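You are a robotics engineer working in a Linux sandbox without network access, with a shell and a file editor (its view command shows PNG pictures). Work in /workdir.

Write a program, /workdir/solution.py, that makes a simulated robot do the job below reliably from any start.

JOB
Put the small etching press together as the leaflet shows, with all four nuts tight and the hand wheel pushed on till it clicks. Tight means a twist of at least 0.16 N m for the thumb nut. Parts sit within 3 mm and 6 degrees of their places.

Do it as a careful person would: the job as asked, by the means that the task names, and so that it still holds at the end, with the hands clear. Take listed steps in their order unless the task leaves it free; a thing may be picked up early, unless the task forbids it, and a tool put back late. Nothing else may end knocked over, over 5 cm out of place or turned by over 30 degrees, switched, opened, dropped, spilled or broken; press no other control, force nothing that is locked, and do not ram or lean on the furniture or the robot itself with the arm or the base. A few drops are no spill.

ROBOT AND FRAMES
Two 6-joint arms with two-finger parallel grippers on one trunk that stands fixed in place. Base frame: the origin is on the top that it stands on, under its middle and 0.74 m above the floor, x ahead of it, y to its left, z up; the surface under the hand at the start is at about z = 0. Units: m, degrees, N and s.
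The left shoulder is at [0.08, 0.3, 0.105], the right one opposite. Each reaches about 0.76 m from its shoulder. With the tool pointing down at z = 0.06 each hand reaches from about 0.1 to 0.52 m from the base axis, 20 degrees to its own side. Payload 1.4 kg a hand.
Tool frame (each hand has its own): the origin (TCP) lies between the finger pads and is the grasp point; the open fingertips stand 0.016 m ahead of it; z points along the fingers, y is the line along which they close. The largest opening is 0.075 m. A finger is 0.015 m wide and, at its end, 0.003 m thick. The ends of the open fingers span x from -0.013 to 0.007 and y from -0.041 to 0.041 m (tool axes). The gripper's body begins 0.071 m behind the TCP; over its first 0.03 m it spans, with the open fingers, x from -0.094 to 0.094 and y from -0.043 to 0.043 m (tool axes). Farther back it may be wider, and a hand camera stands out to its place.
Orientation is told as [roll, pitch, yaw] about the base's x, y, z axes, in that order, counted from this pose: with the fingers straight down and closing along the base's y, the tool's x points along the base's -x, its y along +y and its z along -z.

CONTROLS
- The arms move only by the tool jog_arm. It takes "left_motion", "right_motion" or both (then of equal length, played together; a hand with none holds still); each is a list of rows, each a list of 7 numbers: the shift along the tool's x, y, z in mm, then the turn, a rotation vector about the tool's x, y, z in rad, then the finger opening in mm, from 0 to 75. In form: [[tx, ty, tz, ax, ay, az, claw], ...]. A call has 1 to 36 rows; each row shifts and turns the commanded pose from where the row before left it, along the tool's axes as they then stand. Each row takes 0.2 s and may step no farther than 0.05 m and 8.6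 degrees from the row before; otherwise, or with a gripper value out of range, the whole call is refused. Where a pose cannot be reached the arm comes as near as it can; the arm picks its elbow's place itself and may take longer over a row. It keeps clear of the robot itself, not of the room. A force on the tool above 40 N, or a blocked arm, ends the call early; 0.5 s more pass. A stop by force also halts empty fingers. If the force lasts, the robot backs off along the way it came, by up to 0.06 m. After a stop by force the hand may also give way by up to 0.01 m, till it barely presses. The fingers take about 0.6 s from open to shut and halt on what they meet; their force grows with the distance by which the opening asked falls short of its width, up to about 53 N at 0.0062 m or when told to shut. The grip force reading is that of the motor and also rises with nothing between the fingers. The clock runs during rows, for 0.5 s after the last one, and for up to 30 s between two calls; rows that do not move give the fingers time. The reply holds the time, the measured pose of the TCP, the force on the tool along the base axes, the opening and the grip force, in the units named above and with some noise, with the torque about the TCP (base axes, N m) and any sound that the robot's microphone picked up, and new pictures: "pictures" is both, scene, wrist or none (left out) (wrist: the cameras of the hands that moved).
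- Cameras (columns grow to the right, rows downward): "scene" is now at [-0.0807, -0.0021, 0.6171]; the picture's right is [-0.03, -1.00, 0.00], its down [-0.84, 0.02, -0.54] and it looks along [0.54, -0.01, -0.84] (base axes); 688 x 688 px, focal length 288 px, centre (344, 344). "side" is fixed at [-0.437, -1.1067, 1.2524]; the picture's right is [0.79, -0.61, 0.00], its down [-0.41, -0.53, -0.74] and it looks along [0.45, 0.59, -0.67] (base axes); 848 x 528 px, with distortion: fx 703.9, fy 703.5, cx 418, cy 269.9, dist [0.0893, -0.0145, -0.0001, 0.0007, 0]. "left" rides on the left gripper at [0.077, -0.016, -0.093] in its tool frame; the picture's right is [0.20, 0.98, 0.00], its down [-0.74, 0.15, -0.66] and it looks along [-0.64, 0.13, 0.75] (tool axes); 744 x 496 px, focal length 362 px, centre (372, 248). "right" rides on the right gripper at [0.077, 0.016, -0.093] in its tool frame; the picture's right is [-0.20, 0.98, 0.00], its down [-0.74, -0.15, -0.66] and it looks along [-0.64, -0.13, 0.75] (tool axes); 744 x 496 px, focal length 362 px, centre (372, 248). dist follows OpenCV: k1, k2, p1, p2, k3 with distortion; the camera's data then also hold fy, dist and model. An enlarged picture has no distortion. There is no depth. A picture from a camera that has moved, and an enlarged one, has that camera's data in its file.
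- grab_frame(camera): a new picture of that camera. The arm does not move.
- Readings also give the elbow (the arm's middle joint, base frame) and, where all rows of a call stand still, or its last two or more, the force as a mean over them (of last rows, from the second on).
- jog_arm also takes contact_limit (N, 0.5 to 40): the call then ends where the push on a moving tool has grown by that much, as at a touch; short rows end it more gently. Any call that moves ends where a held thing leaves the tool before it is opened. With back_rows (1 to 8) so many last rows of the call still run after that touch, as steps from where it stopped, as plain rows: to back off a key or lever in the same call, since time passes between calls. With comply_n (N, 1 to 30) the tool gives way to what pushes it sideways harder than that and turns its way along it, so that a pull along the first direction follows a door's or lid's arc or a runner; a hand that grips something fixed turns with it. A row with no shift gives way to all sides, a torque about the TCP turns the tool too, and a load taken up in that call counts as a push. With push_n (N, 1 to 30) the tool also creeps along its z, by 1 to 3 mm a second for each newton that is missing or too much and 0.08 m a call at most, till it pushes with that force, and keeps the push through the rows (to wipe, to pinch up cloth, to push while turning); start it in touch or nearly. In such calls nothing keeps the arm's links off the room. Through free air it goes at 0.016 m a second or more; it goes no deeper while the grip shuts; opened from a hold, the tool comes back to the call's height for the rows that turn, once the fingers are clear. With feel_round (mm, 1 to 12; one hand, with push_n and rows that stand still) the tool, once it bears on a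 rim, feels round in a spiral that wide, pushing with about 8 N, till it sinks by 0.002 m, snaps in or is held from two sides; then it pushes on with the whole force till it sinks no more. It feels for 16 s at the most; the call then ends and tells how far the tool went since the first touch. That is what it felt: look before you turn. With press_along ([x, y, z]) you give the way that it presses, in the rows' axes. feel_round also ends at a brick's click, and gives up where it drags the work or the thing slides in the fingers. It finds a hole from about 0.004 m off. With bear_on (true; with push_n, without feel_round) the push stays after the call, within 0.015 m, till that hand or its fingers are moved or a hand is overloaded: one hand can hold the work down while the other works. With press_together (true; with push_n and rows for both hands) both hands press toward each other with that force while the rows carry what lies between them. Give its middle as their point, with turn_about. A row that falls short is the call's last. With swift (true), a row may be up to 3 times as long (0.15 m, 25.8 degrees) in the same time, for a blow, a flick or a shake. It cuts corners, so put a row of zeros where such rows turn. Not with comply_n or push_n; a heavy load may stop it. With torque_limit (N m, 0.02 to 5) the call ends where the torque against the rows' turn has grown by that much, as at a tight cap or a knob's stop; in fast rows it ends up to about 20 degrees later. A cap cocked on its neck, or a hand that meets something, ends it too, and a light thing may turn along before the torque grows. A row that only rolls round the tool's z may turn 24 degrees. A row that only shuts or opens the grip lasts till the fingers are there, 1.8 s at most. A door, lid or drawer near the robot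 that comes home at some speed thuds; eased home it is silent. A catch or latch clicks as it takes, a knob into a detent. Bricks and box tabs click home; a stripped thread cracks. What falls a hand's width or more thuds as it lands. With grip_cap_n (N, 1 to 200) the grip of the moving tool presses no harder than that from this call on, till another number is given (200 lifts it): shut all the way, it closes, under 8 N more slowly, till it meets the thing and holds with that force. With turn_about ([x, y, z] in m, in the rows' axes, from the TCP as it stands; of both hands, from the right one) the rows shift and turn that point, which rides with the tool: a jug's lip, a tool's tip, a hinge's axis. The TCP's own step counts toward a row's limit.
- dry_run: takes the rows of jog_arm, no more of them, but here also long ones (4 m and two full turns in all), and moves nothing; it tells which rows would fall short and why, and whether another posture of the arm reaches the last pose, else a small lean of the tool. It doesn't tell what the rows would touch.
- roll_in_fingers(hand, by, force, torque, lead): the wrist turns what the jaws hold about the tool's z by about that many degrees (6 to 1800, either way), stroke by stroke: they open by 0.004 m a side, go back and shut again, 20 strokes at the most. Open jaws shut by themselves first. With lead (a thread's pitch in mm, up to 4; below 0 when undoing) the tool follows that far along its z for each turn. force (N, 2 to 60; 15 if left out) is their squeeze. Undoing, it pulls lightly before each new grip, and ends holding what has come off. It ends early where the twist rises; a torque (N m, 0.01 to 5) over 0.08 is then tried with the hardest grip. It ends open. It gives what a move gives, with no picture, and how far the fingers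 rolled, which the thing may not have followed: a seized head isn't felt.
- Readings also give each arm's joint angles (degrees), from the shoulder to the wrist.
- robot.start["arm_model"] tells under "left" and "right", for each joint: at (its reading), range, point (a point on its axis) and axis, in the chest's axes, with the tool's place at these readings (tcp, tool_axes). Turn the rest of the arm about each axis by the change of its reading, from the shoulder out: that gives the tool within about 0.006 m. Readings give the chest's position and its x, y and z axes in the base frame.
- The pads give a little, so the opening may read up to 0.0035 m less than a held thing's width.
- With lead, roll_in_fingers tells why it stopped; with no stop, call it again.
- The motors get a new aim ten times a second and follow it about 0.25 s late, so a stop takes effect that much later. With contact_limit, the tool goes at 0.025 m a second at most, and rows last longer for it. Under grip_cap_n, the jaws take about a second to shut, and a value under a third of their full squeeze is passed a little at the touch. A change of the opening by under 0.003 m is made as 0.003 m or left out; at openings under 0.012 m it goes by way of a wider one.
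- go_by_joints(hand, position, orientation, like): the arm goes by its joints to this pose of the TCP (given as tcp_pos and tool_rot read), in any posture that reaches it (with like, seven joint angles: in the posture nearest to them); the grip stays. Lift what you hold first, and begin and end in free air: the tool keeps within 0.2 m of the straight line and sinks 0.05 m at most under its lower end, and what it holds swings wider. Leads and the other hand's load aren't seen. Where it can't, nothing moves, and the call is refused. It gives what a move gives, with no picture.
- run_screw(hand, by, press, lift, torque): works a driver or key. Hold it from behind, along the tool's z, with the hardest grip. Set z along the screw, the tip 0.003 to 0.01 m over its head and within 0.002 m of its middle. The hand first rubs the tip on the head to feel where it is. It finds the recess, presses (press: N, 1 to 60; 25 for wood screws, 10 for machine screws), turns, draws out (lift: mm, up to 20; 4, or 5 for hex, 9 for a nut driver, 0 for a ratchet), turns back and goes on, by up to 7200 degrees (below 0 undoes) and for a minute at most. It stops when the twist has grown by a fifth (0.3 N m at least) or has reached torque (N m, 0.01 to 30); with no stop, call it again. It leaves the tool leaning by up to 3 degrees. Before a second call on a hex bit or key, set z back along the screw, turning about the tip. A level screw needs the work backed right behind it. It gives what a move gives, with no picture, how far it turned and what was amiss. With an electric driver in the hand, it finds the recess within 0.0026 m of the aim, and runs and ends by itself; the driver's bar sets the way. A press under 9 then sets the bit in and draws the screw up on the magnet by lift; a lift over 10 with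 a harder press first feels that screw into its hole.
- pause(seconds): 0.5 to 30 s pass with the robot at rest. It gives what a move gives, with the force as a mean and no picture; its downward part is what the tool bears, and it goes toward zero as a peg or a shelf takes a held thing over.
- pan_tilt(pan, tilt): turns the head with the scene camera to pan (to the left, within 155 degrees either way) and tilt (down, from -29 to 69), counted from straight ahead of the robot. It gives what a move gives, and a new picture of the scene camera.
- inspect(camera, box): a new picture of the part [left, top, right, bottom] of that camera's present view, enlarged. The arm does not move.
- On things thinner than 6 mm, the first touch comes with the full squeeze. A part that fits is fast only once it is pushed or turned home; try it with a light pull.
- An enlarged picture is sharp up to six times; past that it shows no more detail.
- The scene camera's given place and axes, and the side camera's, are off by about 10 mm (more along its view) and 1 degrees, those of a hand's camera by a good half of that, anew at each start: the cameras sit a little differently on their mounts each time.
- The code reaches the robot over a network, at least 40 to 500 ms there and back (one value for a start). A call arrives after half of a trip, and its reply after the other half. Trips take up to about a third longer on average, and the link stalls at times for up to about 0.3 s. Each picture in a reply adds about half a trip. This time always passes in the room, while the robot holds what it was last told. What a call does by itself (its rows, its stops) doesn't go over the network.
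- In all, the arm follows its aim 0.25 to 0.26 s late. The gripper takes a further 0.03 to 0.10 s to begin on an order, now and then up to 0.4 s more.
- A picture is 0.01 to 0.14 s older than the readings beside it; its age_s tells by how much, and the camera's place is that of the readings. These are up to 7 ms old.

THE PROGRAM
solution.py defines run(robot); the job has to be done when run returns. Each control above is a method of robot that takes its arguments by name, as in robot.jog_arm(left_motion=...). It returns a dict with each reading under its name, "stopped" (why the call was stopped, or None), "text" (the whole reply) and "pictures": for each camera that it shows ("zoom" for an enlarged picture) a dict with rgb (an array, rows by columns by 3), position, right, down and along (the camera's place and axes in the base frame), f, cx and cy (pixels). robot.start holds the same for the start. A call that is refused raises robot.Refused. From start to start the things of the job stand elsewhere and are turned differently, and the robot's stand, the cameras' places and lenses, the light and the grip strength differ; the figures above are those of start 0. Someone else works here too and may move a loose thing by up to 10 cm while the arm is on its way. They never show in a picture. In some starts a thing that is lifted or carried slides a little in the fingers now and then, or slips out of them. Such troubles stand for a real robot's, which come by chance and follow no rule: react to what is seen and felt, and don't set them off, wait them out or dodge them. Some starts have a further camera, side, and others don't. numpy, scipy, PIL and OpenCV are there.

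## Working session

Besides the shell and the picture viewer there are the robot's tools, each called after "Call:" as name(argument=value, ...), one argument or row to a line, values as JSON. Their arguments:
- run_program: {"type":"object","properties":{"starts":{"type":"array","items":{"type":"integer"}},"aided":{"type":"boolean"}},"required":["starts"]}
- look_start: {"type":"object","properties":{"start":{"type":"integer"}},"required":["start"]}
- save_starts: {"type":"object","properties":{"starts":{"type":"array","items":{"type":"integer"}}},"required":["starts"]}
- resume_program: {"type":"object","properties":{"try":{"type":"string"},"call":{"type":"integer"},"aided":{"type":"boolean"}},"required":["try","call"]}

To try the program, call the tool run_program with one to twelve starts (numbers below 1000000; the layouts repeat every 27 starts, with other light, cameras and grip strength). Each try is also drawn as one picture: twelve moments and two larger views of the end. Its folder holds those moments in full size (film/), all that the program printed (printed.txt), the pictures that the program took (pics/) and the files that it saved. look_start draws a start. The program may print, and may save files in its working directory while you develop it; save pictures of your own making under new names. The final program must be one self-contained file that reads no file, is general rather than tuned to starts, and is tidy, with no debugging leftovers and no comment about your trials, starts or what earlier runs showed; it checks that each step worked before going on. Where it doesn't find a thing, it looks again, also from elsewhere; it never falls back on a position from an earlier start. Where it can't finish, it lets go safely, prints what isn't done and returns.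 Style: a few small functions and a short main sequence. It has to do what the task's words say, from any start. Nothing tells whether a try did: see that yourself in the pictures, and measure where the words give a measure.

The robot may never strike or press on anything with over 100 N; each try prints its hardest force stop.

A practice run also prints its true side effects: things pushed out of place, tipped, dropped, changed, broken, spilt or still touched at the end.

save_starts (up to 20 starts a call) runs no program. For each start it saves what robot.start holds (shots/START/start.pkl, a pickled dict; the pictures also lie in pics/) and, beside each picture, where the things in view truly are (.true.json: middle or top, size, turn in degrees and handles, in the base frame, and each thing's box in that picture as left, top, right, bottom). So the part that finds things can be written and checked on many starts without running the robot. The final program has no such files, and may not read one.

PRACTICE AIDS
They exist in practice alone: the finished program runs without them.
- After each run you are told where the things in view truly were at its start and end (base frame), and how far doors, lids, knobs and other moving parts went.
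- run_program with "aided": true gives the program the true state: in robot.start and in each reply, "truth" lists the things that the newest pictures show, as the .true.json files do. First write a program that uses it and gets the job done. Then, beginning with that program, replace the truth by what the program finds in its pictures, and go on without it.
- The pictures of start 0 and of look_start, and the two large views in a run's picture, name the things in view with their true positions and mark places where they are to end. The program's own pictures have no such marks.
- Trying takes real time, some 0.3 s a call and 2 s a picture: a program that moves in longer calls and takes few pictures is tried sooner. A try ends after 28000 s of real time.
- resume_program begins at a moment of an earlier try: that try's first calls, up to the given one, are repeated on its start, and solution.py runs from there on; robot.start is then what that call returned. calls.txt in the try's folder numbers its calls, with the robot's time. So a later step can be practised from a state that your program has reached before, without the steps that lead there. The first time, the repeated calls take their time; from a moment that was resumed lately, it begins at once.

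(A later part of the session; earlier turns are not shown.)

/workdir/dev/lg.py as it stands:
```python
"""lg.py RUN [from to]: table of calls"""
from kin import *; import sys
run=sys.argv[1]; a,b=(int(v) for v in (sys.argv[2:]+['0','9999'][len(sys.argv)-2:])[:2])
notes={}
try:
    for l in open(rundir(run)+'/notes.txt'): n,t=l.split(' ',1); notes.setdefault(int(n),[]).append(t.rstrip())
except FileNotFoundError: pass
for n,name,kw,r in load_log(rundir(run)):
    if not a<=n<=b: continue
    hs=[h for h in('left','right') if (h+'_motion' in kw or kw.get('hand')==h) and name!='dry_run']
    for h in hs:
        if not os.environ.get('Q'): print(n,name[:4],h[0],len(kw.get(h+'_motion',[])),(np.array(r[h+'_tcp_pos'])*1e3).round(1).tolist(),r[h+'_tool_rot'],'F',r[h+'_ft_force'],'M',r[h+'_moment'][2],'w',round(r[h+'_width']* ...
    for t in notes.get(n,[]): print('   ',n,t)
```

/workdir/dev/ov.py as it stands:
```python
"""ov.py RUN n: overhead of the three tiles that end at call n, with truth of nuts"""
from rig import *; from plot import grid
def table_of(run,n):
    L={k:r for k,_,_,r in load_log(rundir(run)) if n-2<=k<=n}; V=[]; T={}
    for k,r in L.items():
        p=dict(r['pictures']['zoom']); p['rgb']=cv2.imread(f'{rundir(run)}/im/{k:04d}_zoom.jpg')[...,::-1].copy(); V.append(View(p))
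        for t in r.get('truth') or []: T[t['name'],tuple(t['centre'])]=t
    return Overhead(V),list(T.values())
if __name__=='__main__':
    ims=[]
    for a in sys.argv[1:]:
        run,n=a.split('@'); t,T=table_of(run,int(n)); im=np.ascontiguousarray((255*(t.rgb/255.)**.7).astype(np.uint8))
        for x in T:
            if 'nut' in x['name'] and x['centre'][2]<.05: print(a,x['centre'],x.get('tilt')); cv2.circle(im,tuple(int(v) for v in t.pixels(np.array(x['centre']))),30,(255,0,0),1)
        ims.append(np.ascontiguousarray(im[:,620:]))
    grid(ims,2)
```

```bash
cd /workdir/dev; cat p_5job.py p_6part.py
```

```text
# ---------------------------------------------------------------- what is known of the table

class Job:
    """The frame with what is mounted on it, and the loose things."""

    def __init__(self, robot, parts):
        self.robot, self.todo = robot, list(parts)
        self.left, self.right = self.arms = Arm(robot, 'left'), Arm(robot, 'right')
        self.frame, self.built, self.trays, self.clutter, self.loose = None, SHAPES['frame'], [], [], {}
        self.drift = np.eye(4)  # from where the head sees things to where the hands find them
        self.busy, self.brought, self.tried = None, None, []

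    def other(self, arm):
        return self.right if arm is self.left else self.left

    def use(self, arm):
        """Get the other arm out of the way."""
        if self.busy not in (None, arm):
            self.busy.park()
        self.busy = arm
        return arm

    def see_frame(self, arm, view, spread=1.):
        """The frame's pose in a picture of this arm, which also teaches the arm its errors."""
        guess = self.frame if arm.frame is None else arm.frame
        ways = np.vstack([freedom(guess, guess, (8, 8, 0), (0, 0, 3)), freedom(guess, view.pose, 3, 1.5)]) * spread
        seen, score = match(view, self.built, guess, ways, int(400 * spread ** 2) + 100)
        if score < .5:
            if spread > 3:
                raise Trouble('the frame is not where it was')
            self.frame_moved(guess)
            return self.see_frame(arm, view, 3.5)
        arm.frame = arm.learn(seen)
        view.move(arm.pose @ arm.mount)
        self.frame = upright(arm.frame)
        return arm.frame

    def frame_moved(self, to):
        self.frame = upright(to)
        for arm in self.arms:
            arm.frame, arm.sightings = None, []

    def posts(self, for_frame=False):
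        """What stands about, as rows of x, y, radius and height. The frame keeps off the trays, a hand off their rims."""
        tray = np.array(box(np.linspace(-.124, .124, 32), np.linspace(-.124, .124, 32), (0,)))
        tray = tray[for_frame | (np.abs(tray).max(1) > .12)]
        posts = [(*place[:2], .003, .02) for at in self.trays for place in apply(at, tray)]
        posts += [(.03, 0, .05, 1)] + [post for y in (1, -1) for post in ((.08, y * .3, .08, 1), (.06, y * .23, .04, .004))]
        for name, places in self.loose.items():
            posts += [(*at[:2, 3], .012 if name == 'thumb nut' else .028, at[2, 3] + .032) for at in places]
        for x, y, _ in [] if for_frame else box(np.linspace(-.08, .08, 9), (-.035, 0, .035), (0,)):
            posts.append((*apply(self.frame, (x, y, 0))[:2], .022, .11 if abs(x) < .03 else .055))
        return np.array(posts)


def room(posts, points):
    """How far points are from the posts that stand as high as they."""
    apart = norm(points[:, None, :2] - posts[:, :2], axis=2) - posts[:, 2]
    return np.where(points[:, 2:] < posts[:, 3], apart, 1).min(1)


def find_frame(job, table):
    known = [] if job.frame is None else [inv(job.drift) @ job.frame]
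    guesses = known + [guess @ spin('z', turn) for guess, _ in table.blobs('frame', 2) for turn in (0, -25, 25)]
    seen, score = best(table.fit(job.built, guess, 2) for guess in guesses)
    if score < .5:
        raise Trouble('the frame is not to be seen')
    table.cover(apply(seen, job.built.corners))
    ends = (seen, seen @ spin('z', 180))
    seen = table.sunk(max(ends, key=lambda at: label_side(table, at) + 10 * guesses[0][:3, 0] @ at[:3, 0] * len(known)), 0)
    if known and norm(gap(known[0], seen) / (.045, .045, 1, 1, 1, .15)) < 1:
        job.drift = shift(*gap(seen, job.frame)[:3])
    else:
        job.frame_moved(job.drift @ seen)


def survey(job, outward=85):
    """Park the arms and find the frame, the trays and the parts that are still loose."""
    for arm in job.arms:
        arm.park(outward)
    table, job.busy = head_view(job.robot, job.arms), None
    find_frame(job, table)
    job.trays = [job.drift @ at for at in table.trays()] or job.trays
    job.clutter = [point for at in job.trays for point in apply(job.drift, table.clutter(inv(job.drift) @ at))]
    found = table.parts([part.name for part in job.todo])
    job.loose = {name: [job.drift @ at for at in places] for name, places in found.items()}
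    note('SURVEY', fmt(untwist(job.frame)), fmt(untwist(job.drift)), len(job.trays), {k: [(a[:2, 3] * 1e3).round().tolist() for a in v] for k, v in job.loose.items() if v})


def seek(job, name):
    """A loose part's pose. Looks for it with the arms here and there, then through the hands' cameras."""
    for outward in (85, 110, 20):
        if not job.loose[name]:
            survey(job, outward)
    for arm, outward in itertools.product(job.arms, (60, 30, 0, -30, -60)):
        if not job.loose[name]:
            job.use(arm).park(outward)
            table = Overhead([arm.view()])
            table.cover(apply(job.frame, job.built.corners))
            job.loose[name] = table.parts([part.name for part in job.todo])[name]
    if not job.loose[name]:
        raise Trouble(f'no {name} is to be seen')
    return job.loose[name].pop(0)


# ---------------------------------------------------------------- the frame

def frame_station(job):
    """The free spot nearest to the one where both arms reach down onto the frame, wheel side to the left."""
    rim, posts = np.array(box(np.linspace(-.1, .1, 9), (-.055, 0, .055), (0,))), job.posts(True)
    spots = [shift(x + max(abs(y) - .05, 0), y) for x in np.arange(.195, .24, .01) for y in np.arange(-.15, .15, .005)]
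    return max(spots, key=lambda at: 20 * min(room(posts, apply(at, rim)).min(), .015) - norm(at[:2, 3] - (.2, -.03)))


def frame_route(job, station):
    """Poses of the frame on its way: to a spot with room, round, and on to the station."""
    spots = np.array(box(np.arange(.2, .3, .01), np.arange(-.2, .21, .005), (0,)))
    spot = spots[np.argmax(5 * np.minimum(room(job.posts(True), spots), .13) - norm(spots - station[:3, 3], axis=1)), :2]
    yaw, route = yaw_of(job.frame), [job.frame]
    for stop in ([flat(*spot, 0, yaw), shift(*spot)] if abs(yaw) > 20 else []) + [station]:
        start = route[-1]
        change = gap(start, stop)
        count = int(max(norm(change[:3]) / .015, norm(change[3:]) / .13)) + 1
        route += [between(start, stop, (k + 1) / count) for k in range(count)]
    return route


def best_hold(job, route):
    """The arm and the grip on an end wall that take the frame farthest along its route."""
    def progress(hold):
        arm, grip = hold
        tools = [at @ grip for at in route]
        away = [arm.distance(tool) for tool in tools]
        good = [arm.reaches(tool) and .15 < tool[0, 3] < .43 and far > .19 and abs(arm.joints(tool)[5]) < 1.85
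                for tool, far in zip(tools, away)]
        count = (good + [False]).index(False)
        return count, -max(away[:count + 1])
    holds = [(arm, pinch(x, 0, .017, heading)) for arm in job.arms for x in (.0796, -.0796) for heading in (90, -90)]
    hold = max(holds, key=progress)
    return *hold, route[:progress(hold)[0]]


def drag_frame(job, route):
    arm, grip, route = best_hold(job, route)
    if len(route) < 2:
        raise Trouble('no arm reaches the frame')
    job.use(arm).grip(45)
    arm.travel(shift(z=.105) @ job.frame @ grip, HIGH)
    view = arm.view()
    frame = job.see_frame(arm, view, 3)
    note('LABEL', label_side(view, frame))
    if label_side(view, frame) < -8:
        return job.frame_moved(frame @ spin('z', 180))
    arm.line(shift(z=.04) @ frame @ grip)
    frame = job.see_frame(arm, arm.view())
    arm.line(frame @ grip)
    arm.grip(0)
    held = inv(frame) @ arm.pose
    try:
        if not 7 < arm.width < 13:
            raise Trouble("the frame's end wall is not in the fingers")
        arm.drag([shift(z=MM) @ at @ held for at in route[1:]])
    finally:
        arm.relax()
        arm.grip(40)
        job.frame_moved(arm.pose @ inv(held))
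        arm.line(shift(z=.105) @ job.frame @ grip, .02)
    job.see_frame(arm, arm.view(), 2)


def calibrate(job, arm):
    """Look at the frame from two postures."""
    job.use(arm).grip(75)
    for heading, lean in ((-80 if arm.side == 'left' else 80, 15), (0, 8)):
        arm.travel(job.frame @ spin('z', heading) @ pinch(.025, 0, .13, 0, lean), HIGH)
        job.see_frame(arm, arm.view(), 2)
        note('CAL', np.degrees(arm.errors[:6]).round(1), arm.errors[6:] * 1e3)


def place_frame(job):
    """Bring the frame to where both arms reach down onto it, and let them measure it there."""
    station = frame_station(job)
    for within in np.linspace(.018, .035, 7):
        miss = gap(job.frame, station)
        note('FRAME', fmt(miss), tr(robot_log, 'press frame'))
        if norm(miss[:2]) < within and abs(miss[5]) < 7 * DEG:
            calibrate(job, job.right)
            calibrate(job, job.left)
            return survey(job)
        drag_frame(job, frame_route(job, station))
    raise Trouble('the frame could not be brought within reach')


# ---------------------------------------------------------------- taking and laying in

class Part(NamedTuple):
    name: str
    side: str
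    seat: np.ndarray  # in the frame
    grips: list  # in the part: the one for mounting it, then makeshifts
    width: float  # mm, between the fingers
    clear: float  # over the seat: where it clears the frame,
    rim: float  # where it meets its guides,
    slack: float  # and where it may be let go
    turns: int = 2  # in how many turns about its z it looks the same
    force: float = 200
    aim: tuple = (0, 0, 0)  # mm off the seat in the frame, against the way it drifts as it goes in

    @property
    def shape(self):
        return SHAPES[self.name]

    @property
    def grip(self):
        return self.grips[0]

    @property
    def guided(self):
        return self.rim > .01


LOWER_ROLLER = Part('lower roller', 'left', shift(z=.0245), [pinch(0, .0095, -.004, -90, 13)], 28, .1, .066, .014)
BED = Part('bed plate', 'left', shift(z=.0385), [pinch(.054, 0, -.002, 0, 8)], 56, .078, .004, .002, aim=(.5, .3, 0))
FELT = Part('felt', 'right', shift(z=.0445), [pinch(.047, 0, -.001, 0)], 52, .07, .001, .007, force=12, aim=(0, .3, 0))
TOP_ROLLER = Part('top roller', 'left', shift(z=.0625), [pinch(0, .002 * y, -.004, -90 * y, 10) for y in (1, -1)],
                  28, .064, .028, .004, turns=1)
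BARS = [Part('bearing bar', 'right', shift(0, y, .0775), [pinch(0, 0, .002, 0, 8)], 16, .044, .022, .004, aim=(x, 0, 0))
        for y, x in ((.041, .7), (-.041, .2))]
NUTS = [Part('thumb nut', 'right', shift(x, y, .0875),
             [pinch(0, 0, .009, 0, lean) @ shift(z=.0045) for lean in (0, -15, 15, -30, 30)],
             22.6, .032, .0125, .0085, turns=24) for y in (.041, -.041) for x in (.026, -.026)]
WHEEL = Part('hand wheel', 'left', shift(0, .0535, .0625) @ spin('x', -90) @ spin('z', -90),
             [pinch(0, 0, .0225, 0, -35) @ shift(z=.008), pinch(0, 0, .017, 0)],
             56, .05, .0175, .005, turns=24, aim=(0, 0, 1.7))


def holds(arm, part):
    return arm.claw == 0 and abs(arm.width - part.width) < 4


def turned(part, at):
    return [at @ spin('z', 360 * k / part.turns) for k in range(part.turns)]


def see_lying(job, arm, part, at, spread):
    """A part's pose in a new picture; round parts may lean on a tray's rim."""
    def fit(guess):
        ways = np.vstack([freedom(guess, guess, (6, 6, 1.5), turns), freedom(guess, view.pose, 2, .7)])
        return match(view, part.shape, guess, ways * spread, int(300 * spread ** 2) + 100)
    view, turns = arm.view([(job.built, job.frame)]), (3, 3, 0) if part.turns > 2 else (.7, .7, 4)
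    seen, score = fit(at)
    if part.turns > 2 and spread > 1 and (score < .5 or part.name == 'thumb nut'):
        seen, score = best([(seen, score + .03)] + [fit(guess) for guess in leaning(at)])
    if score < .5:
        raise Trouble(f'the {part.name} is not where it was')
    return seen


def see_held(arm, view, part):
    at = arm.pose @ arm.held
    seen, score = match(view, part.shape, at, freedom(at, arm.pose, (2, .4, 2), (.7, 4, .7)), 200)
    if score < .3:
        raise Trouble(f'the {part.name} is not seen in the fingers')
    arm.held = inv(arm.pose) @ seen
    view.blockers.append((part.shape, seen))


def slant(part, grip):
    """By how many degrees a grip differs from the one for mounting."""
    return norm(gap(part.grip, grip)[3:]) / DEG


def grips(job, arm, part, at):
    """The turns of a part and grips on it with their merit, best first: room for the hand in an easy posture."""
    def rate(turn, grip):
        tool = at @ turn @ grip
        failed = sum(norm(gap(tool, other) / (.03, .03, .03, .5, .5, .5)) < 1 for other in job.tried)
        space = min(room(posts, apply(tool, hand)).min(), .008)
        return turn, grip, 100 * space - arm.strain(tool) - min(slant(part, grip) / 40, 1) - .5 * failed
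    half, posts = part.width / 2 + 6, job.posts()
    hand = MM * np.array(box((-10, 6), (-half - 3, half + 3), (13,)) + box((-27, 7), (-half - 6, half + 6), (-13,)) +
                         box((-90, 0, 95), (-43, 0, 43), (-75,)))
    return sorted((rate(turn, grip) for turn in turned(part, np.eye(4)) for grip in part.grips), key=lambda it: -it[2])


def best_grip(job, arm, part, at):
    """The best turn and grip with which the arm stays clear of its own shoulder."""
    options = grips(job, arm, part, at)
    inward = (arm.points[0] - at[:3, 3]) * (1, 1, 0)
    for margin, (turn, grip, _) in itertools.product((.012, .004), options[:60]):
        tool = shift(*inward / norm(inward) * margin) @ at @ turn @ grip
        if arm.clears([shift(z=.07) @ tool @ shift(x=.02), *(shift(z=z) @ tool for z in (.04, .02, -margin / 2))]):
            return turn, grip
    return options[0][:2]


def take(job, arm, part, at):
    """Pick a part up; leaves its pose in the tool with the arm."""
    def look():
        nonlocal seen
        seen = see_lying(job, arm, part, seen, 1)
        return seen @ shift(z=.018)
    job.use(arm).grip(min(part.width + 11, 75))
    turn, grip = best_grip(job, arm, part, at)
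    job.tried.append(at @ turn @ grip)
    arm.travel(at @ turn @ shift(z=.07) @ grip @ shift(x=.02), HIGH)
    seen = see_lying(job, arm, part, at, 2.5)
    if seen[2, 2] < .98:
        turn, grip = best_grip(job, arm, part, seen)
    seen, arm.held = seen @ turn, inv(grip)
    arm.travel(seen @ shift(z=.025) @ grip, min(seen[2, 3] + .07, HIGH))
    arm.steer(look, 1.5 * MM, 5)
    for gain in (1, 1.5):
        if arm.miss(seen)[2] > MM:
            arm.line(along(seen, -gain * arm.miss(seen)[2]) @ arm.pose, .003, False)
    note('GRASP', part.name, fmt(arm.miss(seen)))
    arm.held = shift(y=-(inv(arm.pose) @ seen)[1, 3]) @ inv(arm.pose) @ seen
    arm.grip(0, part.force)
    if not holds(arm, part):
        raise Trouble(f'the {part.name} is not in the fingers')
    job.tried.pop()
    arm.line(along(seen, .03) @ arm.pose)
    see_held(arm, arm.view(), part)
    note('HELD', fmt(gap(inv(grip), arm.held)))


def hover(job, arm, part):
    """Go over a part's seat; gives the seat, turned as it suits the arm."""
    frame = job.frame if arm.frame is None else arm.frame
    seat = min(turned(part, part.seat), key=lambda at: arm.strain(frame @ at @ shift(z=part.rim) @ inv(arm.held)))
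    above = frame @ seat @ shift(z=part.clear) @ inv(arm.held)
    job.use(arm).travel(above, max(above[2, 3], .125))
    job.brought = part
    return seat


def lay_in(job, arm, part):
    """Aim the held part at its guides and feel it down them; where it lands on their rim, try again."""
    def look(height, aim=part.aim):
        view = arm.view()
        see_held(arm, view, part)
        return job.see_frame(arm, view) @ shift(*MM * np.array(aim)) @ seat @ shift(z=height)
    seat, near = hover(job, arm, part), part.rim + .0045
    goal = arm.steer(lambda: look(part.clear), 3.5 * MM, 3) @ shift(z=-part.clear)
    for x, y in [(0, 0), (0, 0), (.6, 0), (-.6, 0), (0, .5), (0, -.5), (1.1, .3), (-1.1, -.3), (.6, -.5), (-.6, .5)]:
        arm.slide(goal, near + .006, .006, arm.miss(goal)[2] > near)
        goal = arm.steer(lambda: look(near) @ shift(x * MM, y * MM), .7 * MM) @ shift(z=-near)
        if part.seat[2, 3] > .07:
            arm.dip(arm.miss(goal)[2] - part.rim + .004)
        arm.lower(goal)
        miss = arm.miss(look(0, (0, 0, 0)))
        note('LOW', part.name, fmt(miss))
        if miss[2] < part.slack and norm(miss[:2]) < (6 if part.guided else 1.2) * MM:
            return
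    raise Trouble(f'the {part.name} does not go in')


def let_go(arm, part, away):
    arm.relax()
    arm.grip(min(part.width + 12, 75))
    arm.line(away @ arm.pose, free=False)


def free_spot(job, part, users):
    """A pose in the open at which a part suits these users (an arm and the part with its grips), the last one most."""
    def space(at):
        beyond = max(arm.distance(at) for arm, _ in users) - .45
        return min(room(posts, apply(at, spine)).min() - half.min(), .025) - max(beyond, 0)

    def merit(at):
        ease = sum(grips(job, arm, it._replace(turns=min(it.turns, 8)), at)[0][2] for arm, it in users)
        return ease - 3 * max(users[-1][0].distance(at), .25)
    posts = np.vstack([job.posts(), *((x, y, .002, z) for x, y, z in job.clutter)])
    half = np.abs(part.shape.corners[:, :2]).max(0)
    spine = np.outer(np.linspace(-1, 1, 5), [*half - half.min(), 0])
    grid = box(np.arange(.14, .36, .01), np.arange(-.22, .22, .01), range(0, 360 // min(part.turns, 8), 45))
    spots = np.array([flat(x, y, 0, yaw) for x, y, yaw in grid])
    spaces = np.array([space(at) for at in spots])
    return max(np.random.default_rng(0).permutation(spots[spaces > spaces.max() - .003])[:120], key=merit)


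def put_down(job, arm, part, takers=()):
    """Set a held part down in the open, where the takers can get at it; gives its pose."""
    held = part._replace(grips=[inv(arm.held)])
    spot = free_spot(job, part, [(arm, held), *takers])
    goal = shift(z=-part.shape.corners[:, 2].min()) @ spot @ grips(job, arm, held, spot)[0][0]
    note('PUT', fmt(untwist(goal)))
    job.use(arm).travel(shift(z=.02) @ goal @ inv(arm.held), HIGH)
    arm.lower(goal)
    at = upright(arm.pose @ arm.held, goal[2, 3])
    let_go(arm, part, shift(z=.05))
    return at


def see_seat(job, arm, part, spread=1):
    """Where the part lies in the frame, and how well it is seen there."""
    view = arm.view()
    frame = job.see_frame(arm, view)
    view.blockers.append((job.built, frame))
    seat = frame @ part.seat
    seen, score = match(view, part.shape, seat, freedom(seat, seat, (2, 2, 3), (1, 1, 2)) * spread, 400 * spread ** 2)
    return inv(frame) @ seen, score


def seated(part, at, height=.0035):
    miss = untwist(inv(part.seat) @ at)
    return norm(miss[:2]) < (2.5 if part.guided else 1.8) * MM and abs(miss[2]) < height and norm(miss[3:]) < 4 * DEG
```

```bash
cd /workdir/dev; cat p_8wheel.py p_9main.py; cat p_4find.py
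```

```text
# ---------------------------------------------------------------- the hand wheel

def back_up(job):
    """Set the right hand's fingertips against the far cheek."""
    def look():
        return job.see_frame(arm, arm.view()) @ shift(y=-.008) @ touch
    arm, touch = job.right, pinch(0, -.0505, .056, 90, 55)
    arm.grip(36)
    arm.held = np.eye(4)
    arm.travel(job.frame @ shift(y=-.03) @ touch, HIGH)
    arm.steer(look, 3 * MM, 3)
    arm.line(arm.frame @ shift(y=.002) @ touch, .003, False)


def press_together(job, rest, forces):
    """Both hands push along the shaft with these forces, each joint led as far as its softness asks."""
    rows = {}
    for arm, q, sign in zip(job.arms, rest, (-1, 1)):
        give = arm.chain(q + arm.errors[:6])[1][:3].T @ job.frame[:3, 1] * sign / STIFFNESS
        rows[arm.side + '_motion'], steps = arm.rows([q + give * force for force in forces])
        arm.command = steps[-1]
    reply = job.robot.jog_arm(**rows)
    for arm in job.arms:
        arm.read(reply)
    return reply


def push_home(job):
    """Push the wheel harder and harder against the other hand, till it clicks."""
    back_up(job)
    rest = [arm.q for arm in job.arms]
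    for force in range(3, 46, 3):
        reply = press_together(job, rest, np.linspace(force - 3, force, 5)[1:])
        clicked = any(sound in reply.get('heard', '') for sound in ('snap', 'click'))
        stopped = reply['stopped'] or 'out of reach' in reply['text']
        note('PUSH', force, reply['left_ft_force'], reply['right_ft_force'], reply.get('heard'))
        if clicked or stopped:
            break
    if stopped:
        for arm in job.arms:
            arm.lose_track()
    else:
        press_together(job, rest, np.linspace(force, 0, force // 2 + 2)[1:])
    if clicked:
        job.left.relax()
        job.left.grip(WHEEL.width + 12)
    job.right.line(shift(*job.frame[:3, 1] * -.03) @ job.right.pose, free=False)
    job.right.park()
    if not clicked:
        raise Trouble('the hand wheel does not click')


# ---------------------------------------------------------------- the job

def share_out(job):
    """Where the frame had to stand off to one side, the arm on that side lays in every part but the wheel."""
    def give(part):
        turn_round = part is TOP_ROLLER and side != part.side
        return part._replace(side=side, grips=part.grips[::-1] if turn_round else part.grips)
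    if not -.075 < job.frame[1, 3] < .03:
        side = 'left' if job.frame[1, 3] > 0 else 'right'
        job.todo = [part if part is WHEEL else give(part) for part in job.todo]


def left_in_frame(job, arm, part):
    """The pose of a part that was brought to the frame and is not seen anywhere else."""
    if job.brought is part and len(job.loose[part.name]) < sum(other.name == part.name for other in job.todo):
        arm.held = inv(part.grip)
        hover(job, arm, part)
        at, score = see_seat(job, arm, part, 3)
        note('LEFT IN', fmt(gap(part.seat, at)), round(score, 2))
        return at if score > .65 else None


def at_hand(job, arm, at):
    """Whether a place is nearer to this arm than to the other, or else within easy reach and clear of the pole."""
    return arm.distance(at) < max(job.other(arm).distance(at), .43 * (at[0, 3] > .15))


def fetch(job, arm, part):
    """Take a part up, unless it turns out to sit in its place already; the other arm brings what is too far."""
    other = job.other(arm)
    if not holds(other, part):
        at = left_in_frame(job, arm, part)
        if at is None:
            if job.busy and not all(at_hand(job, arm, at) for at in job.loose[part.name][:1]):
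                survey(job)
            at = seek(job, part.name)
        elif seated(part, at, part.slack if part.name == 'thumb nut' else .003):
            return False
        else:
            at = arm.frame @ at
        if not at_hand(job, arm, at):
            take(job, other, part._replace(grips=part.grips[1:]) if part is WHEEL else part, at)
    if holds(other, part):
        at = put_down(job, other, part, [(arm, part)])
    take(job, arm, part, at)
    return True


def mount(job):
    """Bring the next part to its seat, make it fast, and see that it sits right."""
    part = job.todo[0]
    arm = getattr(job, part.side)
    if holds(arm, part) or fetch(job, arm, part):
        if slant(part, inv(arm.held)) > 12:
            proper = part._replace(grips=[part.grip])
            take(job, arm, proper, put_down(job, arm, part, [(arm, proper)]))
        lay_in(job, arm, part)
        if part is WHEEL:
            push_home(job)
    if part.name == 'thumb nut':
        tighten(job, arm, part)
    let_go(arm, part, along(job.frame @ part.seat, min(part.clear, .06)))
    at, score = see_seat(job, arm, part)
    note('SEAT', part.name, fmt(gap(part.seat, at)), round(score, 2), tr(robot_log, part.name), tr(robot_log, 'press frame'))
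    if score < .5 or not seated(part, at):
        raise Trouble(f'the {part.name} does not sit right')
    job.built = job.built.plus(part.shape, at)
    job.todo.pop(0)


def withdraw(job):
    """After trouble: take the hands back and up, with the part if it is still held."""
    for arm in job.arms:
        arm.adrift = True
        with contextlib.suppress(Trouble):
            arm.relax()
            if job.todo and holds(arm, job.todo[0]):
                arm.line(along(arm.pose @ arm.held, .025) @ arm.pose, free=False)
            elif arm.claw == 0:
                arm.grip(min(arm.width + 12, 75))
            arm.line(shift(z=max(HIGH - arm.pose[2, 3], 0)) @ arm.pose, free=False)


def persist(step, job):
    """Do a step; after trouble, look at everything anew and try again."""
    for attempt in range(6):
        try:
            if attempt:
                withdraw(job)
                survey(job)
            return step(job)
        except (Trouble, job.robot.Refused) as trouble:
            print(f'{trouble}; looking again')
            note('TROUBLE', trouble)
            last = trouble
    raise Trouble(last)


def wake(job):
    """Let each hand's camera measure its own place, then look at the table."""
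    for arm in job.arms:
        for outward in (15, 0, 35):
            arm.park(outward)
            if arm.find_fingers():
                break
    survey(job)


def clear_hands(job):
    """Set down what is still held, and park both arms."""
    withdraw(job)
    for arm in job.arms:
        if job.todo and holds(arm, job.todo[0]):
            put_down(job, arm, job.todo[0])
        arm.park()


def run(robot):
    job = Job(robot, [LOWER_ROLLER, BED, FELT, TOP_ROLLER, *BARS, *NUTS, WHEEL])
    try:
        persist(wake, job)
        persist(place_frame, job)
        share_out(job)
        while job.todo:
            persist(mount, job)
        print('The press is put together.')
    except Trouble as trouble:
        print(f"Stopped: {trouble}. Not done: {', '.join(part.name for part in job.todo)}.")
    with contextlib.suppress(Trouble):
        persist(clear_hands, job)
# ---------------------------------------------------------------- finding things

# Against the table's: log of red to green, of blue to green and of brightness; then how far each strays.
COLOURS = {
    'table': (0, 0, -.15, .08, .06, .25), 'shade': (.2, -.1, -1.8, .2, .16, .5), 'brown': (.3, -.09, -.85, .13, .09, .4),
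    'blue': (-.49, .41, -1.25, .22, .15, .6), 'grey': (-.06, .12, -1.1, .1, .08, .7),
    'green': (-.24, 0, -1, .1, .1, .45), 'white': (-.07, .13, .3, .08, .07, .2),
    'brass': (.15, -.6, -.5, .15, .25, .8), 'red': (.78, .06, -.55, .3, .12, .6),
}
LOOKS = {  # the sets of colours that it may show, the height at which it lies, and the height of its middle
    'frame': (['blue', 'blue green white'], 0, .02), 'tray': (['brown shade green white brass red'], 0, .01),
    'bed plate': (['green'], .013, .016), 'felt': (['white'], .013, .015), 'hand wheel': (['red'], .003, .025),
    'bearing bar': (['brass'], .016, .022), 'lower roller': (['grey', 'grey white table'], .019, .019),
    'thumb nut': (['grey', 'grey shade'], .002, .011),
}
TABLE = np.dstack(np.meshgrid(np.arange(.62, 0, -MM), np.arange(.64, -.68, -MM), 0, indexing='ij'))


def leaning(at):
    """The ways in which a round part may lean on a tray's rim."""
    return [at @ spin('z', turn) @ shift(z=.003) @ spin('x', 26) @ spin('z', -turn) for turn in range(0, 360, 60)]


class Overhead(View):
    """Pictures taken from one place, redrawn as one that looks straight down, and sorted by colour."""

    def __init__(self, views):
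        eye, rgb = views[0].pose[:3, 3], np.zeros(TABLE.shape, np.uint8)
        for view in views:
            cv2.remap(view.rgb, np.float32(view.pixels(TABLE)), None, cv2.INTER_LINEAR, rgb, cv2.BORDER_TRANSPARENT)
        cy, cx, _ = (TABLE[0, 0] - eye) / MM + .5
        super().__init__(dict(rgb=rgb, f=eye[2] / MM, cx=cx, cy=cy), flat(*eye, -90) @ spin('x', 180))
        red, green, blue = np.log(self.smooth[::2, ::2] + 3).transpose(2, 0, 1)
        tint, self.open = np.dstack([red - green, blue - green, (red + green + blue) / 3]), rgb[::2, ::2].max(2)
        shown = tint[self.open > 0]
        tint -= np.median(shown[shown[:, 2] > np.quantile(shown[:, 2], .6)], 0)
        costs = [(((tint - c[:3]) / c[3:]) ** 2 / 2 + np.log(c[3:])).sum(2) for c in COLOURS.values()]
        self.colours = np.array(list(COLOURS))[np.argmin(costs, 0)]

    def cells(self, points):
        return tuple(np.clip(np.int32(self.pixels(points) / 2 + .5)[..., ::-1], 0, np.subtract(self.open.shape, 1)).T)

    def cover(self, points):
        """Look for nothing more where these points appear."""
        cv2.fillConvexPoly(self.open, cv2.convexHull(np.int32(self.pixels(points) / 2 + .5)), 0)

    def sunk(self, seen, height):
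        """A pose set upright and moved along the line of sight to a height."""
        eye = self.pose[:3, 3]
        return flat(*eye + (seen[:3, 3] - eye) * (eye[2] - height) / (eye[2] - seen[2, 3]), yaw_of(seen))

    def blobs(self, name, count):
        """Poses at which a thing's footprint covers its colour and its surroundings do not, and how well."""
        (colours, height, middle), corners, merits = LOOKS[name], SHAPES[name].corners, []
        size, eye = int(norm(corners[:, :2], axis=1).max() / .002) + 6, self.pose[:3, 3]
        patches = [np.float32(np.isin(self.colours, some.split())) for some in colours]
        for yaw in range(0, 180, 10):
            inside = np.zeros((2 * size + 1,) * 2, np.float32)
            outline = size - apply(spin('z', yaw), corners)[:, 1::-1] / .002
            cv2.fillConvexPoly(inside, cv2.convexHull(np.int32(outline.round())), 1)
            ring = cv2.dilate(inside, np.ones((9, 9))) - inside
            kernel = inside / inside.sum() - ring / ring.sum()
            merits.append(np.max([cv2.filter2D(patch, -1, kernel) for patch in patches], 0))
        places = eye + (TABLE[::2, ::2] - eye) * (1 - middle / eye[2])
        merit = np.max(merits, 0) * (self.open > 0) * (np.abs(places[..., :2] - (.3, 0)) < (.24, .62)).all(2)
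        for _ in range(count):
            cell = np.unravel_index(merit.argmax(), merit.shape)
            if merit[cell] > .15:
                yield flat(*places[cell][:2], height, 10 * np.argmax([m[cell] for m in merits])), merit[cell]
            merit[norm(places - places[cell], axis=2) < size * .0015] = 0

    def fit(self, shape, guess, spread=1, lean=0):
        ways = np.vstack([freedom(guess, guess, (4 * spread, 4 * spread, 0), (lean, lean, 4 * spread)),
                          freedom(guess, shift(*self.pose[:3, 3]), (0, 0, 10), 0)])
        return match(self, shape, guess, ways, 200 * spread ** 2)

    def trays(self):
        fits = [self.fit(SHAPES['tray'], guess, 2) for guess, _ in self.blobs('tray', 3)]
        return [self.sunk(seen, 0) for seen, score in fits if score > .55]

    def clutter(self, tray):
        """The points in a tray at which something other than its floor shows."""
        points = apply(tray, MM * np.array(box(range(-110, 111, 4), range(-110, 111, 4), (10,))))
        return points[~np.isin(self.colours[self.cells(points)], ('brown', 'shade'))]

    def find(self, name, count):
        """The likeliest poses of a kind of part, by colour and edges together."""
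        shape, nut, fits, found = SHAPES[name], name == 'thumb nut', [], []
        for guess, merit in self.blobs(name, count and count + 4):
            seen, score = self.fit(shape, guess)
            if score < {'thumb nut': .8, 'hand wheel': .6}.get(name, 0):
                seen, score = best([(seen, score + .05)] + [self.fit(shape, at, 1, 5) for at in leaning(guess)])
            fits.append((seen, merit + score))
        for seen, merit in sorted(fits, key=lambda fit: -fit[1]):
            free = self.open[self.cells(apply(seen, shape.corners.mean(0)))]
            if free and merit > (1.4 if nut else 1.2) and len(found) < count:
                self.cover(apply(seen, shape.corners))
                found.append(self.sunk(seen, LOOKS[name][1]))
        return found

    def parts(self, names):
        """The poses of these parts by their names. The top roller is told by its brass collar."""
        kinds = [name.replace('top', 'lower') for name in names]
        found = {name: self.find(name, kinds.count(name)) for name in LOOKS if name not in ('frame', 'tray')}
        collar = MM * np.array(box(range(-8, 9, 2), range(48, 58, 2), (5,)))
        rollers, found['lower roller'], found['top roller'] = found['lower roller'], [], []
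        for at in rollers:
            ends = (at, at @ spin('z', 180))
            at, brass = best((end, (self.colours[self.cells(apply(end, collar))] == 'brass').sum()) for end in ends)
            found['top roller' if brass > 3 else 'lower roller'].append(at)
        return {name: places if len(places) <= names.count(name) else [] for name, places in found.items()}


def label_side(view, frame):
    """How much more of the yellow WHEEL SIDE label lies on the blue base toward the frame's +y than toward its -y."""
    points = MM * np.array(box(range(-20, 21, 2), (50.5, -50.5), (6.8,)))
    points = points[~SHAPES['frame'].hides(apply(inv(frame), view.pose[:3, 3]), points)]
    cells = np.int32(view.pixels(apply(frame, points)).round())
    shown = ((cells >= 0) & (cells < view.size)).all(1)
    red, _, blue = view.smooth[cells[shown, 1], cells[shown, 0]].T
    return np.sign(red - blue) @ np.sign(points[shown, 1])


def head_view(robot, arms):
    """The table in three enlarged pictures of the head's camera, without the shoulders."""
    scene, tiles = View(robot.pan_tilt(pan=0, tilt=57)['pictures']['scene']), []
    for y in (.38, -.02, -.42):
        half = .4 * scene.f
        middle = np.clip(scene.pixels(np.array([.27, y, 0])), half, scene.size - half)
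        tiles.append(robot.inspect(camera='scene', box=np.int32([*middle - half, *middle + half]).tolist()))
    table = Overhead([View(tile['pictures']['zoom']) for tile in tiles])
    for arm in arms:
        for piece in (drum([(45, 0), (45, 150)]), box((-35, 35), (-100, 100), (0,))):
            table.cover(MM * np.array(piece) + arm.points[0] * (1, 1, 0))
    return table
```

```bash
cd /workdir/dev; Q=1 python3 lg.py 34.43 0 2000 | grep -E "SURVEY|PUT|SEAT|TROUBLE|END" | cut -c1-330; cat cl.py; cat pl1.py
```

```text
    12 SURVEY [351.9 159.5 0.0 | -0.0 -0.0 -170.0] [0.0 0.0 0.0 | 0.0 0.0 0.0] 2 {'bed plate': [[464.0, 509.0]], 'felt': [[316.0, -22.0]], 'hand wheel': [[238.0, -151.0]], 'bearing bar': [[398.0, 1.0], [466.0, 3.0]], 'lower roller': [[346.0, 427.0]], 'thumb nut': [[485.0, -251.0], [387.0, -79.0], [475.0, -85.0], [500.0, -141.0]]
    128 SURVEY [284.5 141.7 0.0 | 0.0 0.0 0.4] [2.8 -18.6 0.0 | 0.0 0.0 0.0] 2 {'bed plate': [[467.0, 491.0]], 'felt': [[319.0, -41.0]], 'hand wheel': [[241.0, -170.0]], 'bearing bar': [[401.0, -18.0], [469.0, -16.0]], 'lower roller': [[349.0, 408.0]], 'thumb nut': [[478.0, -104.0], [390.0, -98.0], [488.0, -269.0], [502.0, -159.
    169 SEAT lower roller [-0.4 -0.2 1.1 | -0.2 0.0 -0.2] 0.88 [([0.265, 0.136, 0.025], -180.0, 90)] [([0.266, 0.136, 0.05], -180.0, 0)]
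    211 SEAT bed plate [-1.4 0.8 -0.8 | 0.1 0.2 -0.1] 0.95 [([0.264, 0.137, 0.042], -180.0, 0)] [([0.266, 0.136, 0.05], -180.0, 0)]
    346 SEAT felt [-0.9 -1.0 -0.3 | 0.0 -0.2 0.0] 1.0 [([0.264, 0.135, 0.047], 0.0, 0)] [([0.266, 0.136, 0.05], -180.0, 0)]
    386 SEAT top roller [-0.7 0.1 0.8 | -0.0 -0.0 -0.1] 0.77 [([0.265, 0.145, 0.063], -180.0, 90)] [([0.266, 0.136, 0.05], -180.0, 0)]
    394 SURVEY [283.7 139.0 0.0 | 0.0 0.0 0.2] [2.0 -21.2 0.0 | 0.0 0.0 0.0] 2 {'hand wheel': [[240.0, -173.0]], 'bearing bar': [[400.0, -21.0], [468.0, -19.0]], 'thumb nut': [[389.0, -100.0], [487.0, -272.0], [477.0, -107.0], [502.0, -162.0]]}
    416 PUT [140.0 80.0 9.0 | 0.0 0.0 90.0]
    478 SEAT bearing bar [-0.0 -1.0 -0.0 | -0.3 0.1 -0.3] 0.89 [([0.265, 0.176, 0.078], 0.0, 0), ([0.44, -0.02, 0.016], -90.0, 0)] [([0.266, 0.136, 0.05], -180.0, 0)]
    485 SURVEY [284.0 140.6 0.0 | 0.0 0.0 0.5] [2.2 -19.7 0.0 | 0.0 0.0 0.0] 2 {'hand wheel': [[240.0, -171.0]], 'bearing bar': [[468.0, -17.0]], 'thumb nut': [[488.0, -270.0], [390.0, -99.0], [477.0, -105.0], [502.0, -160.0]]}
    502 PUT [140.0 80.0 9.0 | 0.0 0.0 90.0]
    572 SEAT bearing bar [0.3 -0.3 -0.8 | 0.3 -0.1 0.1] 0.76 [([0.265, 0.177, 0.078], 0.0, 0), ([0.265, 0.095, 0.078], 1.0, 0)] [([0.266, 0.136, 0.05], -180.0, 0)]
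    579 SURVEY [284.5 138.4 0.0 | 0.0 0.0 0.1] [2.6 -22.0 0.0 | 0.0 0.0 0.0] 1 {'hand wheel': [[241.0, -173.0]], 'thumb nut': [[390.0, -101.0], [478.0, -107.0], [488.0, -273.0], [502.0, -163.0]]}
    593 PUT [140.0 40.0 0.0 | 0.0 0.0 75.0]
    731 SEAT thumb nut [-0.3 -0.4 0.1 | 0.0 -0.1 0.1] 0.9 [([0.457, -0.267, 0.007], -61.0, 0), ([0.291, 0.177, 0.095], -97.0, 0), ([0.445, -0.105, 0.012], -90.0, 0), ([0.468, -0.159, 0.012], -170.0, 0)] [([0.265, 0.136, 0.05], -180.0, 0)]
    738 SURVEY [285.1 140.9 0.0 | 0.0 0.0 0.3] [3.2 -19.5 0.0 | 0.0 0.0 0.0] 1 {'hand wheel': [[241.0, -171.0]], 'thumb nut': [[489.0, -270.0], [478.0, -105.0], [503.0, -160.0]]}
    752 PUT [150.0 110.0 0.0 | 0.0 0.0 90.0]
    893 SEAT thumb nut [0.3 0.5 -0.5 | -0.2 -0.1 0.0] 0.91 [([0.239, 0.177, 0.095], 50.0, 0), ([0.291, 0.177, 0.095], -97.0, 0), ([0.445, -0.105, 0.012], -90.0, 0), ([0.468, -0.159, 0.012], -170.0, 0)] [([0.266, 0.136, 0.05], -180.0, 0)]
    899 SURVEY [283.3 140.9 0.0 | 0.0 0.0 0.2] [1.5 -19.5 0.0 | 0.0 0.0 0.0] 1 {'hand wheel': [[240.0, -171.0]], 'thumb nut': [[477.0, -105.0], [501.0, -160.0]]}
    916 PUT [140.0 40.0 0.0 | 0.0 0.0 75.0]
    1051 SEAT thumb nut [-0.1 0.2 0.3 | -0.2 -0.1 0.0] 0.89 [([0.239, 0.177, 0.095], 50.0, 0), ([0.291, 0.177, 0.095], -97.0, 0), ([0.292, 0.095, 0.095], 111.0, 0), ([0.468, -0.159, 0.012], -170.0, 0)] [([0.266, 0.136, 0.05], -180.0, 0)]
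    1058 SURVEY [285.0 138.1 0.0 | 0.0 0.0 0.3] [3.0 -22.3 0.0 | 0.0 0.0 0.0] 1 {'hand wheel': [[241.0, -174.0]], 'thumb nut': [[503.0, -163.0]]}
    1072 PUT [150.0 120.0 0.0 | 0.0 0.0 90.0]
    1205 SEAT thumb nut [0.3 0.2 -0.2 | 0.2 -0.1 0.1] 0.86 [([0.239, 0.177, 0.095], 50.0, 0), ([0.291, 0.177, 0.095], -97.0, 0), ([0.292, 0.095, 0.095], 111.0, 0), ([0.24, 0.095, 0.095], -52.0, 0)] [([0.266, 0.136, 0.05], -180.0, 0)]
    1211 SURVEY [283.8 139.3 0.0 | 0.0 0.0 0.9] [1.7 -21.2 0.0 | 0.0 0.0 0.0] 1 {'hand wheel': [[240.0, -173.0]]}
    1227 PUT [140.0 30.0 0.0 | 0.0 0.0 75.0]
    1305 SEAT hand wheel [0.0 -0.3 -0.8 | -0.2 0.3 -0.1] 0.86 [([0.265, 0.202, 0.062], -180.0, 90)] [([0.266, 0.136, 0.05], -180.0, 0)]
    1317 END lower rol -1.0,-1.0,25.0; bed plate 3.0,1.0,42.0 y0.0; felt pad 5.0,0.0,47.0 y0.0; top rolle -1.0,9.0,62.0; bearing b -1.0,41.0,78.0 y0.0; bearing b -1.0,-41.0,78.0 y1.0; thumb nut -27.0,41.0,95.0; thumb nut 25.0,41.0,95.0; thumb nut 26.0,-41.0,95.0; thumb nut -26.0,-41.0,95.0; hand whee -1.0,66.0,62.0
from ov import *
ims=[]
for a in sys.argv[1:]:
    run,n=a.split('@'); t,T=table_of(run,int(n)); im=np.ascontiguousarray((255*(t.rgb/255.)**.7).astype(np.uint8))
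    for tray in t.trays():
        pts=apply(tray,MM*np.array(box(range(-111,112,3),range(-111,112,3),(10,))))
        for p in t.pixels(pts[~np.isin(t.colours[t.cells(pts)],('brown','shade'))]): cv2.circle(im,tuple(int(v) for v in p),1,(0,255,0),-1)
    for x in (.1,.2,.3,.4):
        for y in np.arange(-.5,.51,.1): cv2.drawMarker(im,tuple(int(v) for v in t.pixels(np.array([x,y,0]))),(255,0,255),0,7)
    ims.append(np.ascontiguousarray(im[100:]))
grid(ims,1)
from ov import *
import time
class Rb:
    def __init__(s,run): L=load_log(rundir(run)); s.start=dict(L[0][3]); s.n=0
P.note=lambda *a:None; P.fmt=fmt
for run in sys.argv[1:]:
    n=int([l for l in open(rundir(run)+'/notes.txt') if 'SURVEY' in l][0].split()[0])
    top,_=table_of(run,n); job=Job(Rb(run),[LOWER_ROLLER, BED, FELT, TOP_ROLLER, *BARS, *NUTS, WHEEL])
    for arm in job.arms:
        for piece in (drum([(45, 0), (45, 150)]), box((-35, 35), (-100, 100), (0,))): top.cover(MM * np.array(piece) + arm.points[0] * (1, 1, 0))
    find_frame(job,top); job.trays=top.trays(); job.loose=top.parts([p.name for p in job.todo]); job.clutter=[p for t in job.trays for p in top.clutter(t)]
    st=frame_station(job); out=[]; f0=job.frame; cnt=[len(v) for v in job.loose.values()]
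    for k in range(5):
        m=gap(job.frame,st)
        if norm(m[:2])<.018 and abs(m[5])<7*DEG: break
        route=frame_route(job,st); arm,grip,part=best_hold(job,route); out.append(f'{arm.side[0]}{len(part)}/{len(route)}')
        if len(part)<2: break
        job.frame=part[-1]
    share_out(job); t0=time.time()
    job.clutter=[p for p in job.clutter if min(norm(apply(inv(a),p)[:2]/(.033,.04)) if n=='felt' else 9 for n,v in job.loose.items() for a in v)>1]
    job.loose={'hand wheel':job.loose['hand wheel']}
    nut=job.todo[6]; ns=free_spot(job,nut,[(job.right,nut._replace(grips=[nut.grip])),(job.left,nut)]) if nut.side=='left' else None
    job.loose={}
    users=[(job.right,WHEEL._replace(grips=WHEEL.grips[1:])),(job.left,WHEEL)]; ws=free_spot(job,WHEEL,users); g=grips(job,job.left,WHEEL,ws)[0]
    print(run,cnt,(f0[:2,3]*1e3).round(),round(yaw_of(f0)),'->',(st[:2,3]*1e3).round(),out,nut.side,'nut',ns is not None and (ns[:2,3]*1e3).round(),'wheel',(ws[:2,3]*1e3).round(),round(slant(WHEEL,g[1])),round(g[2],2),round(time.time()-t0))
```

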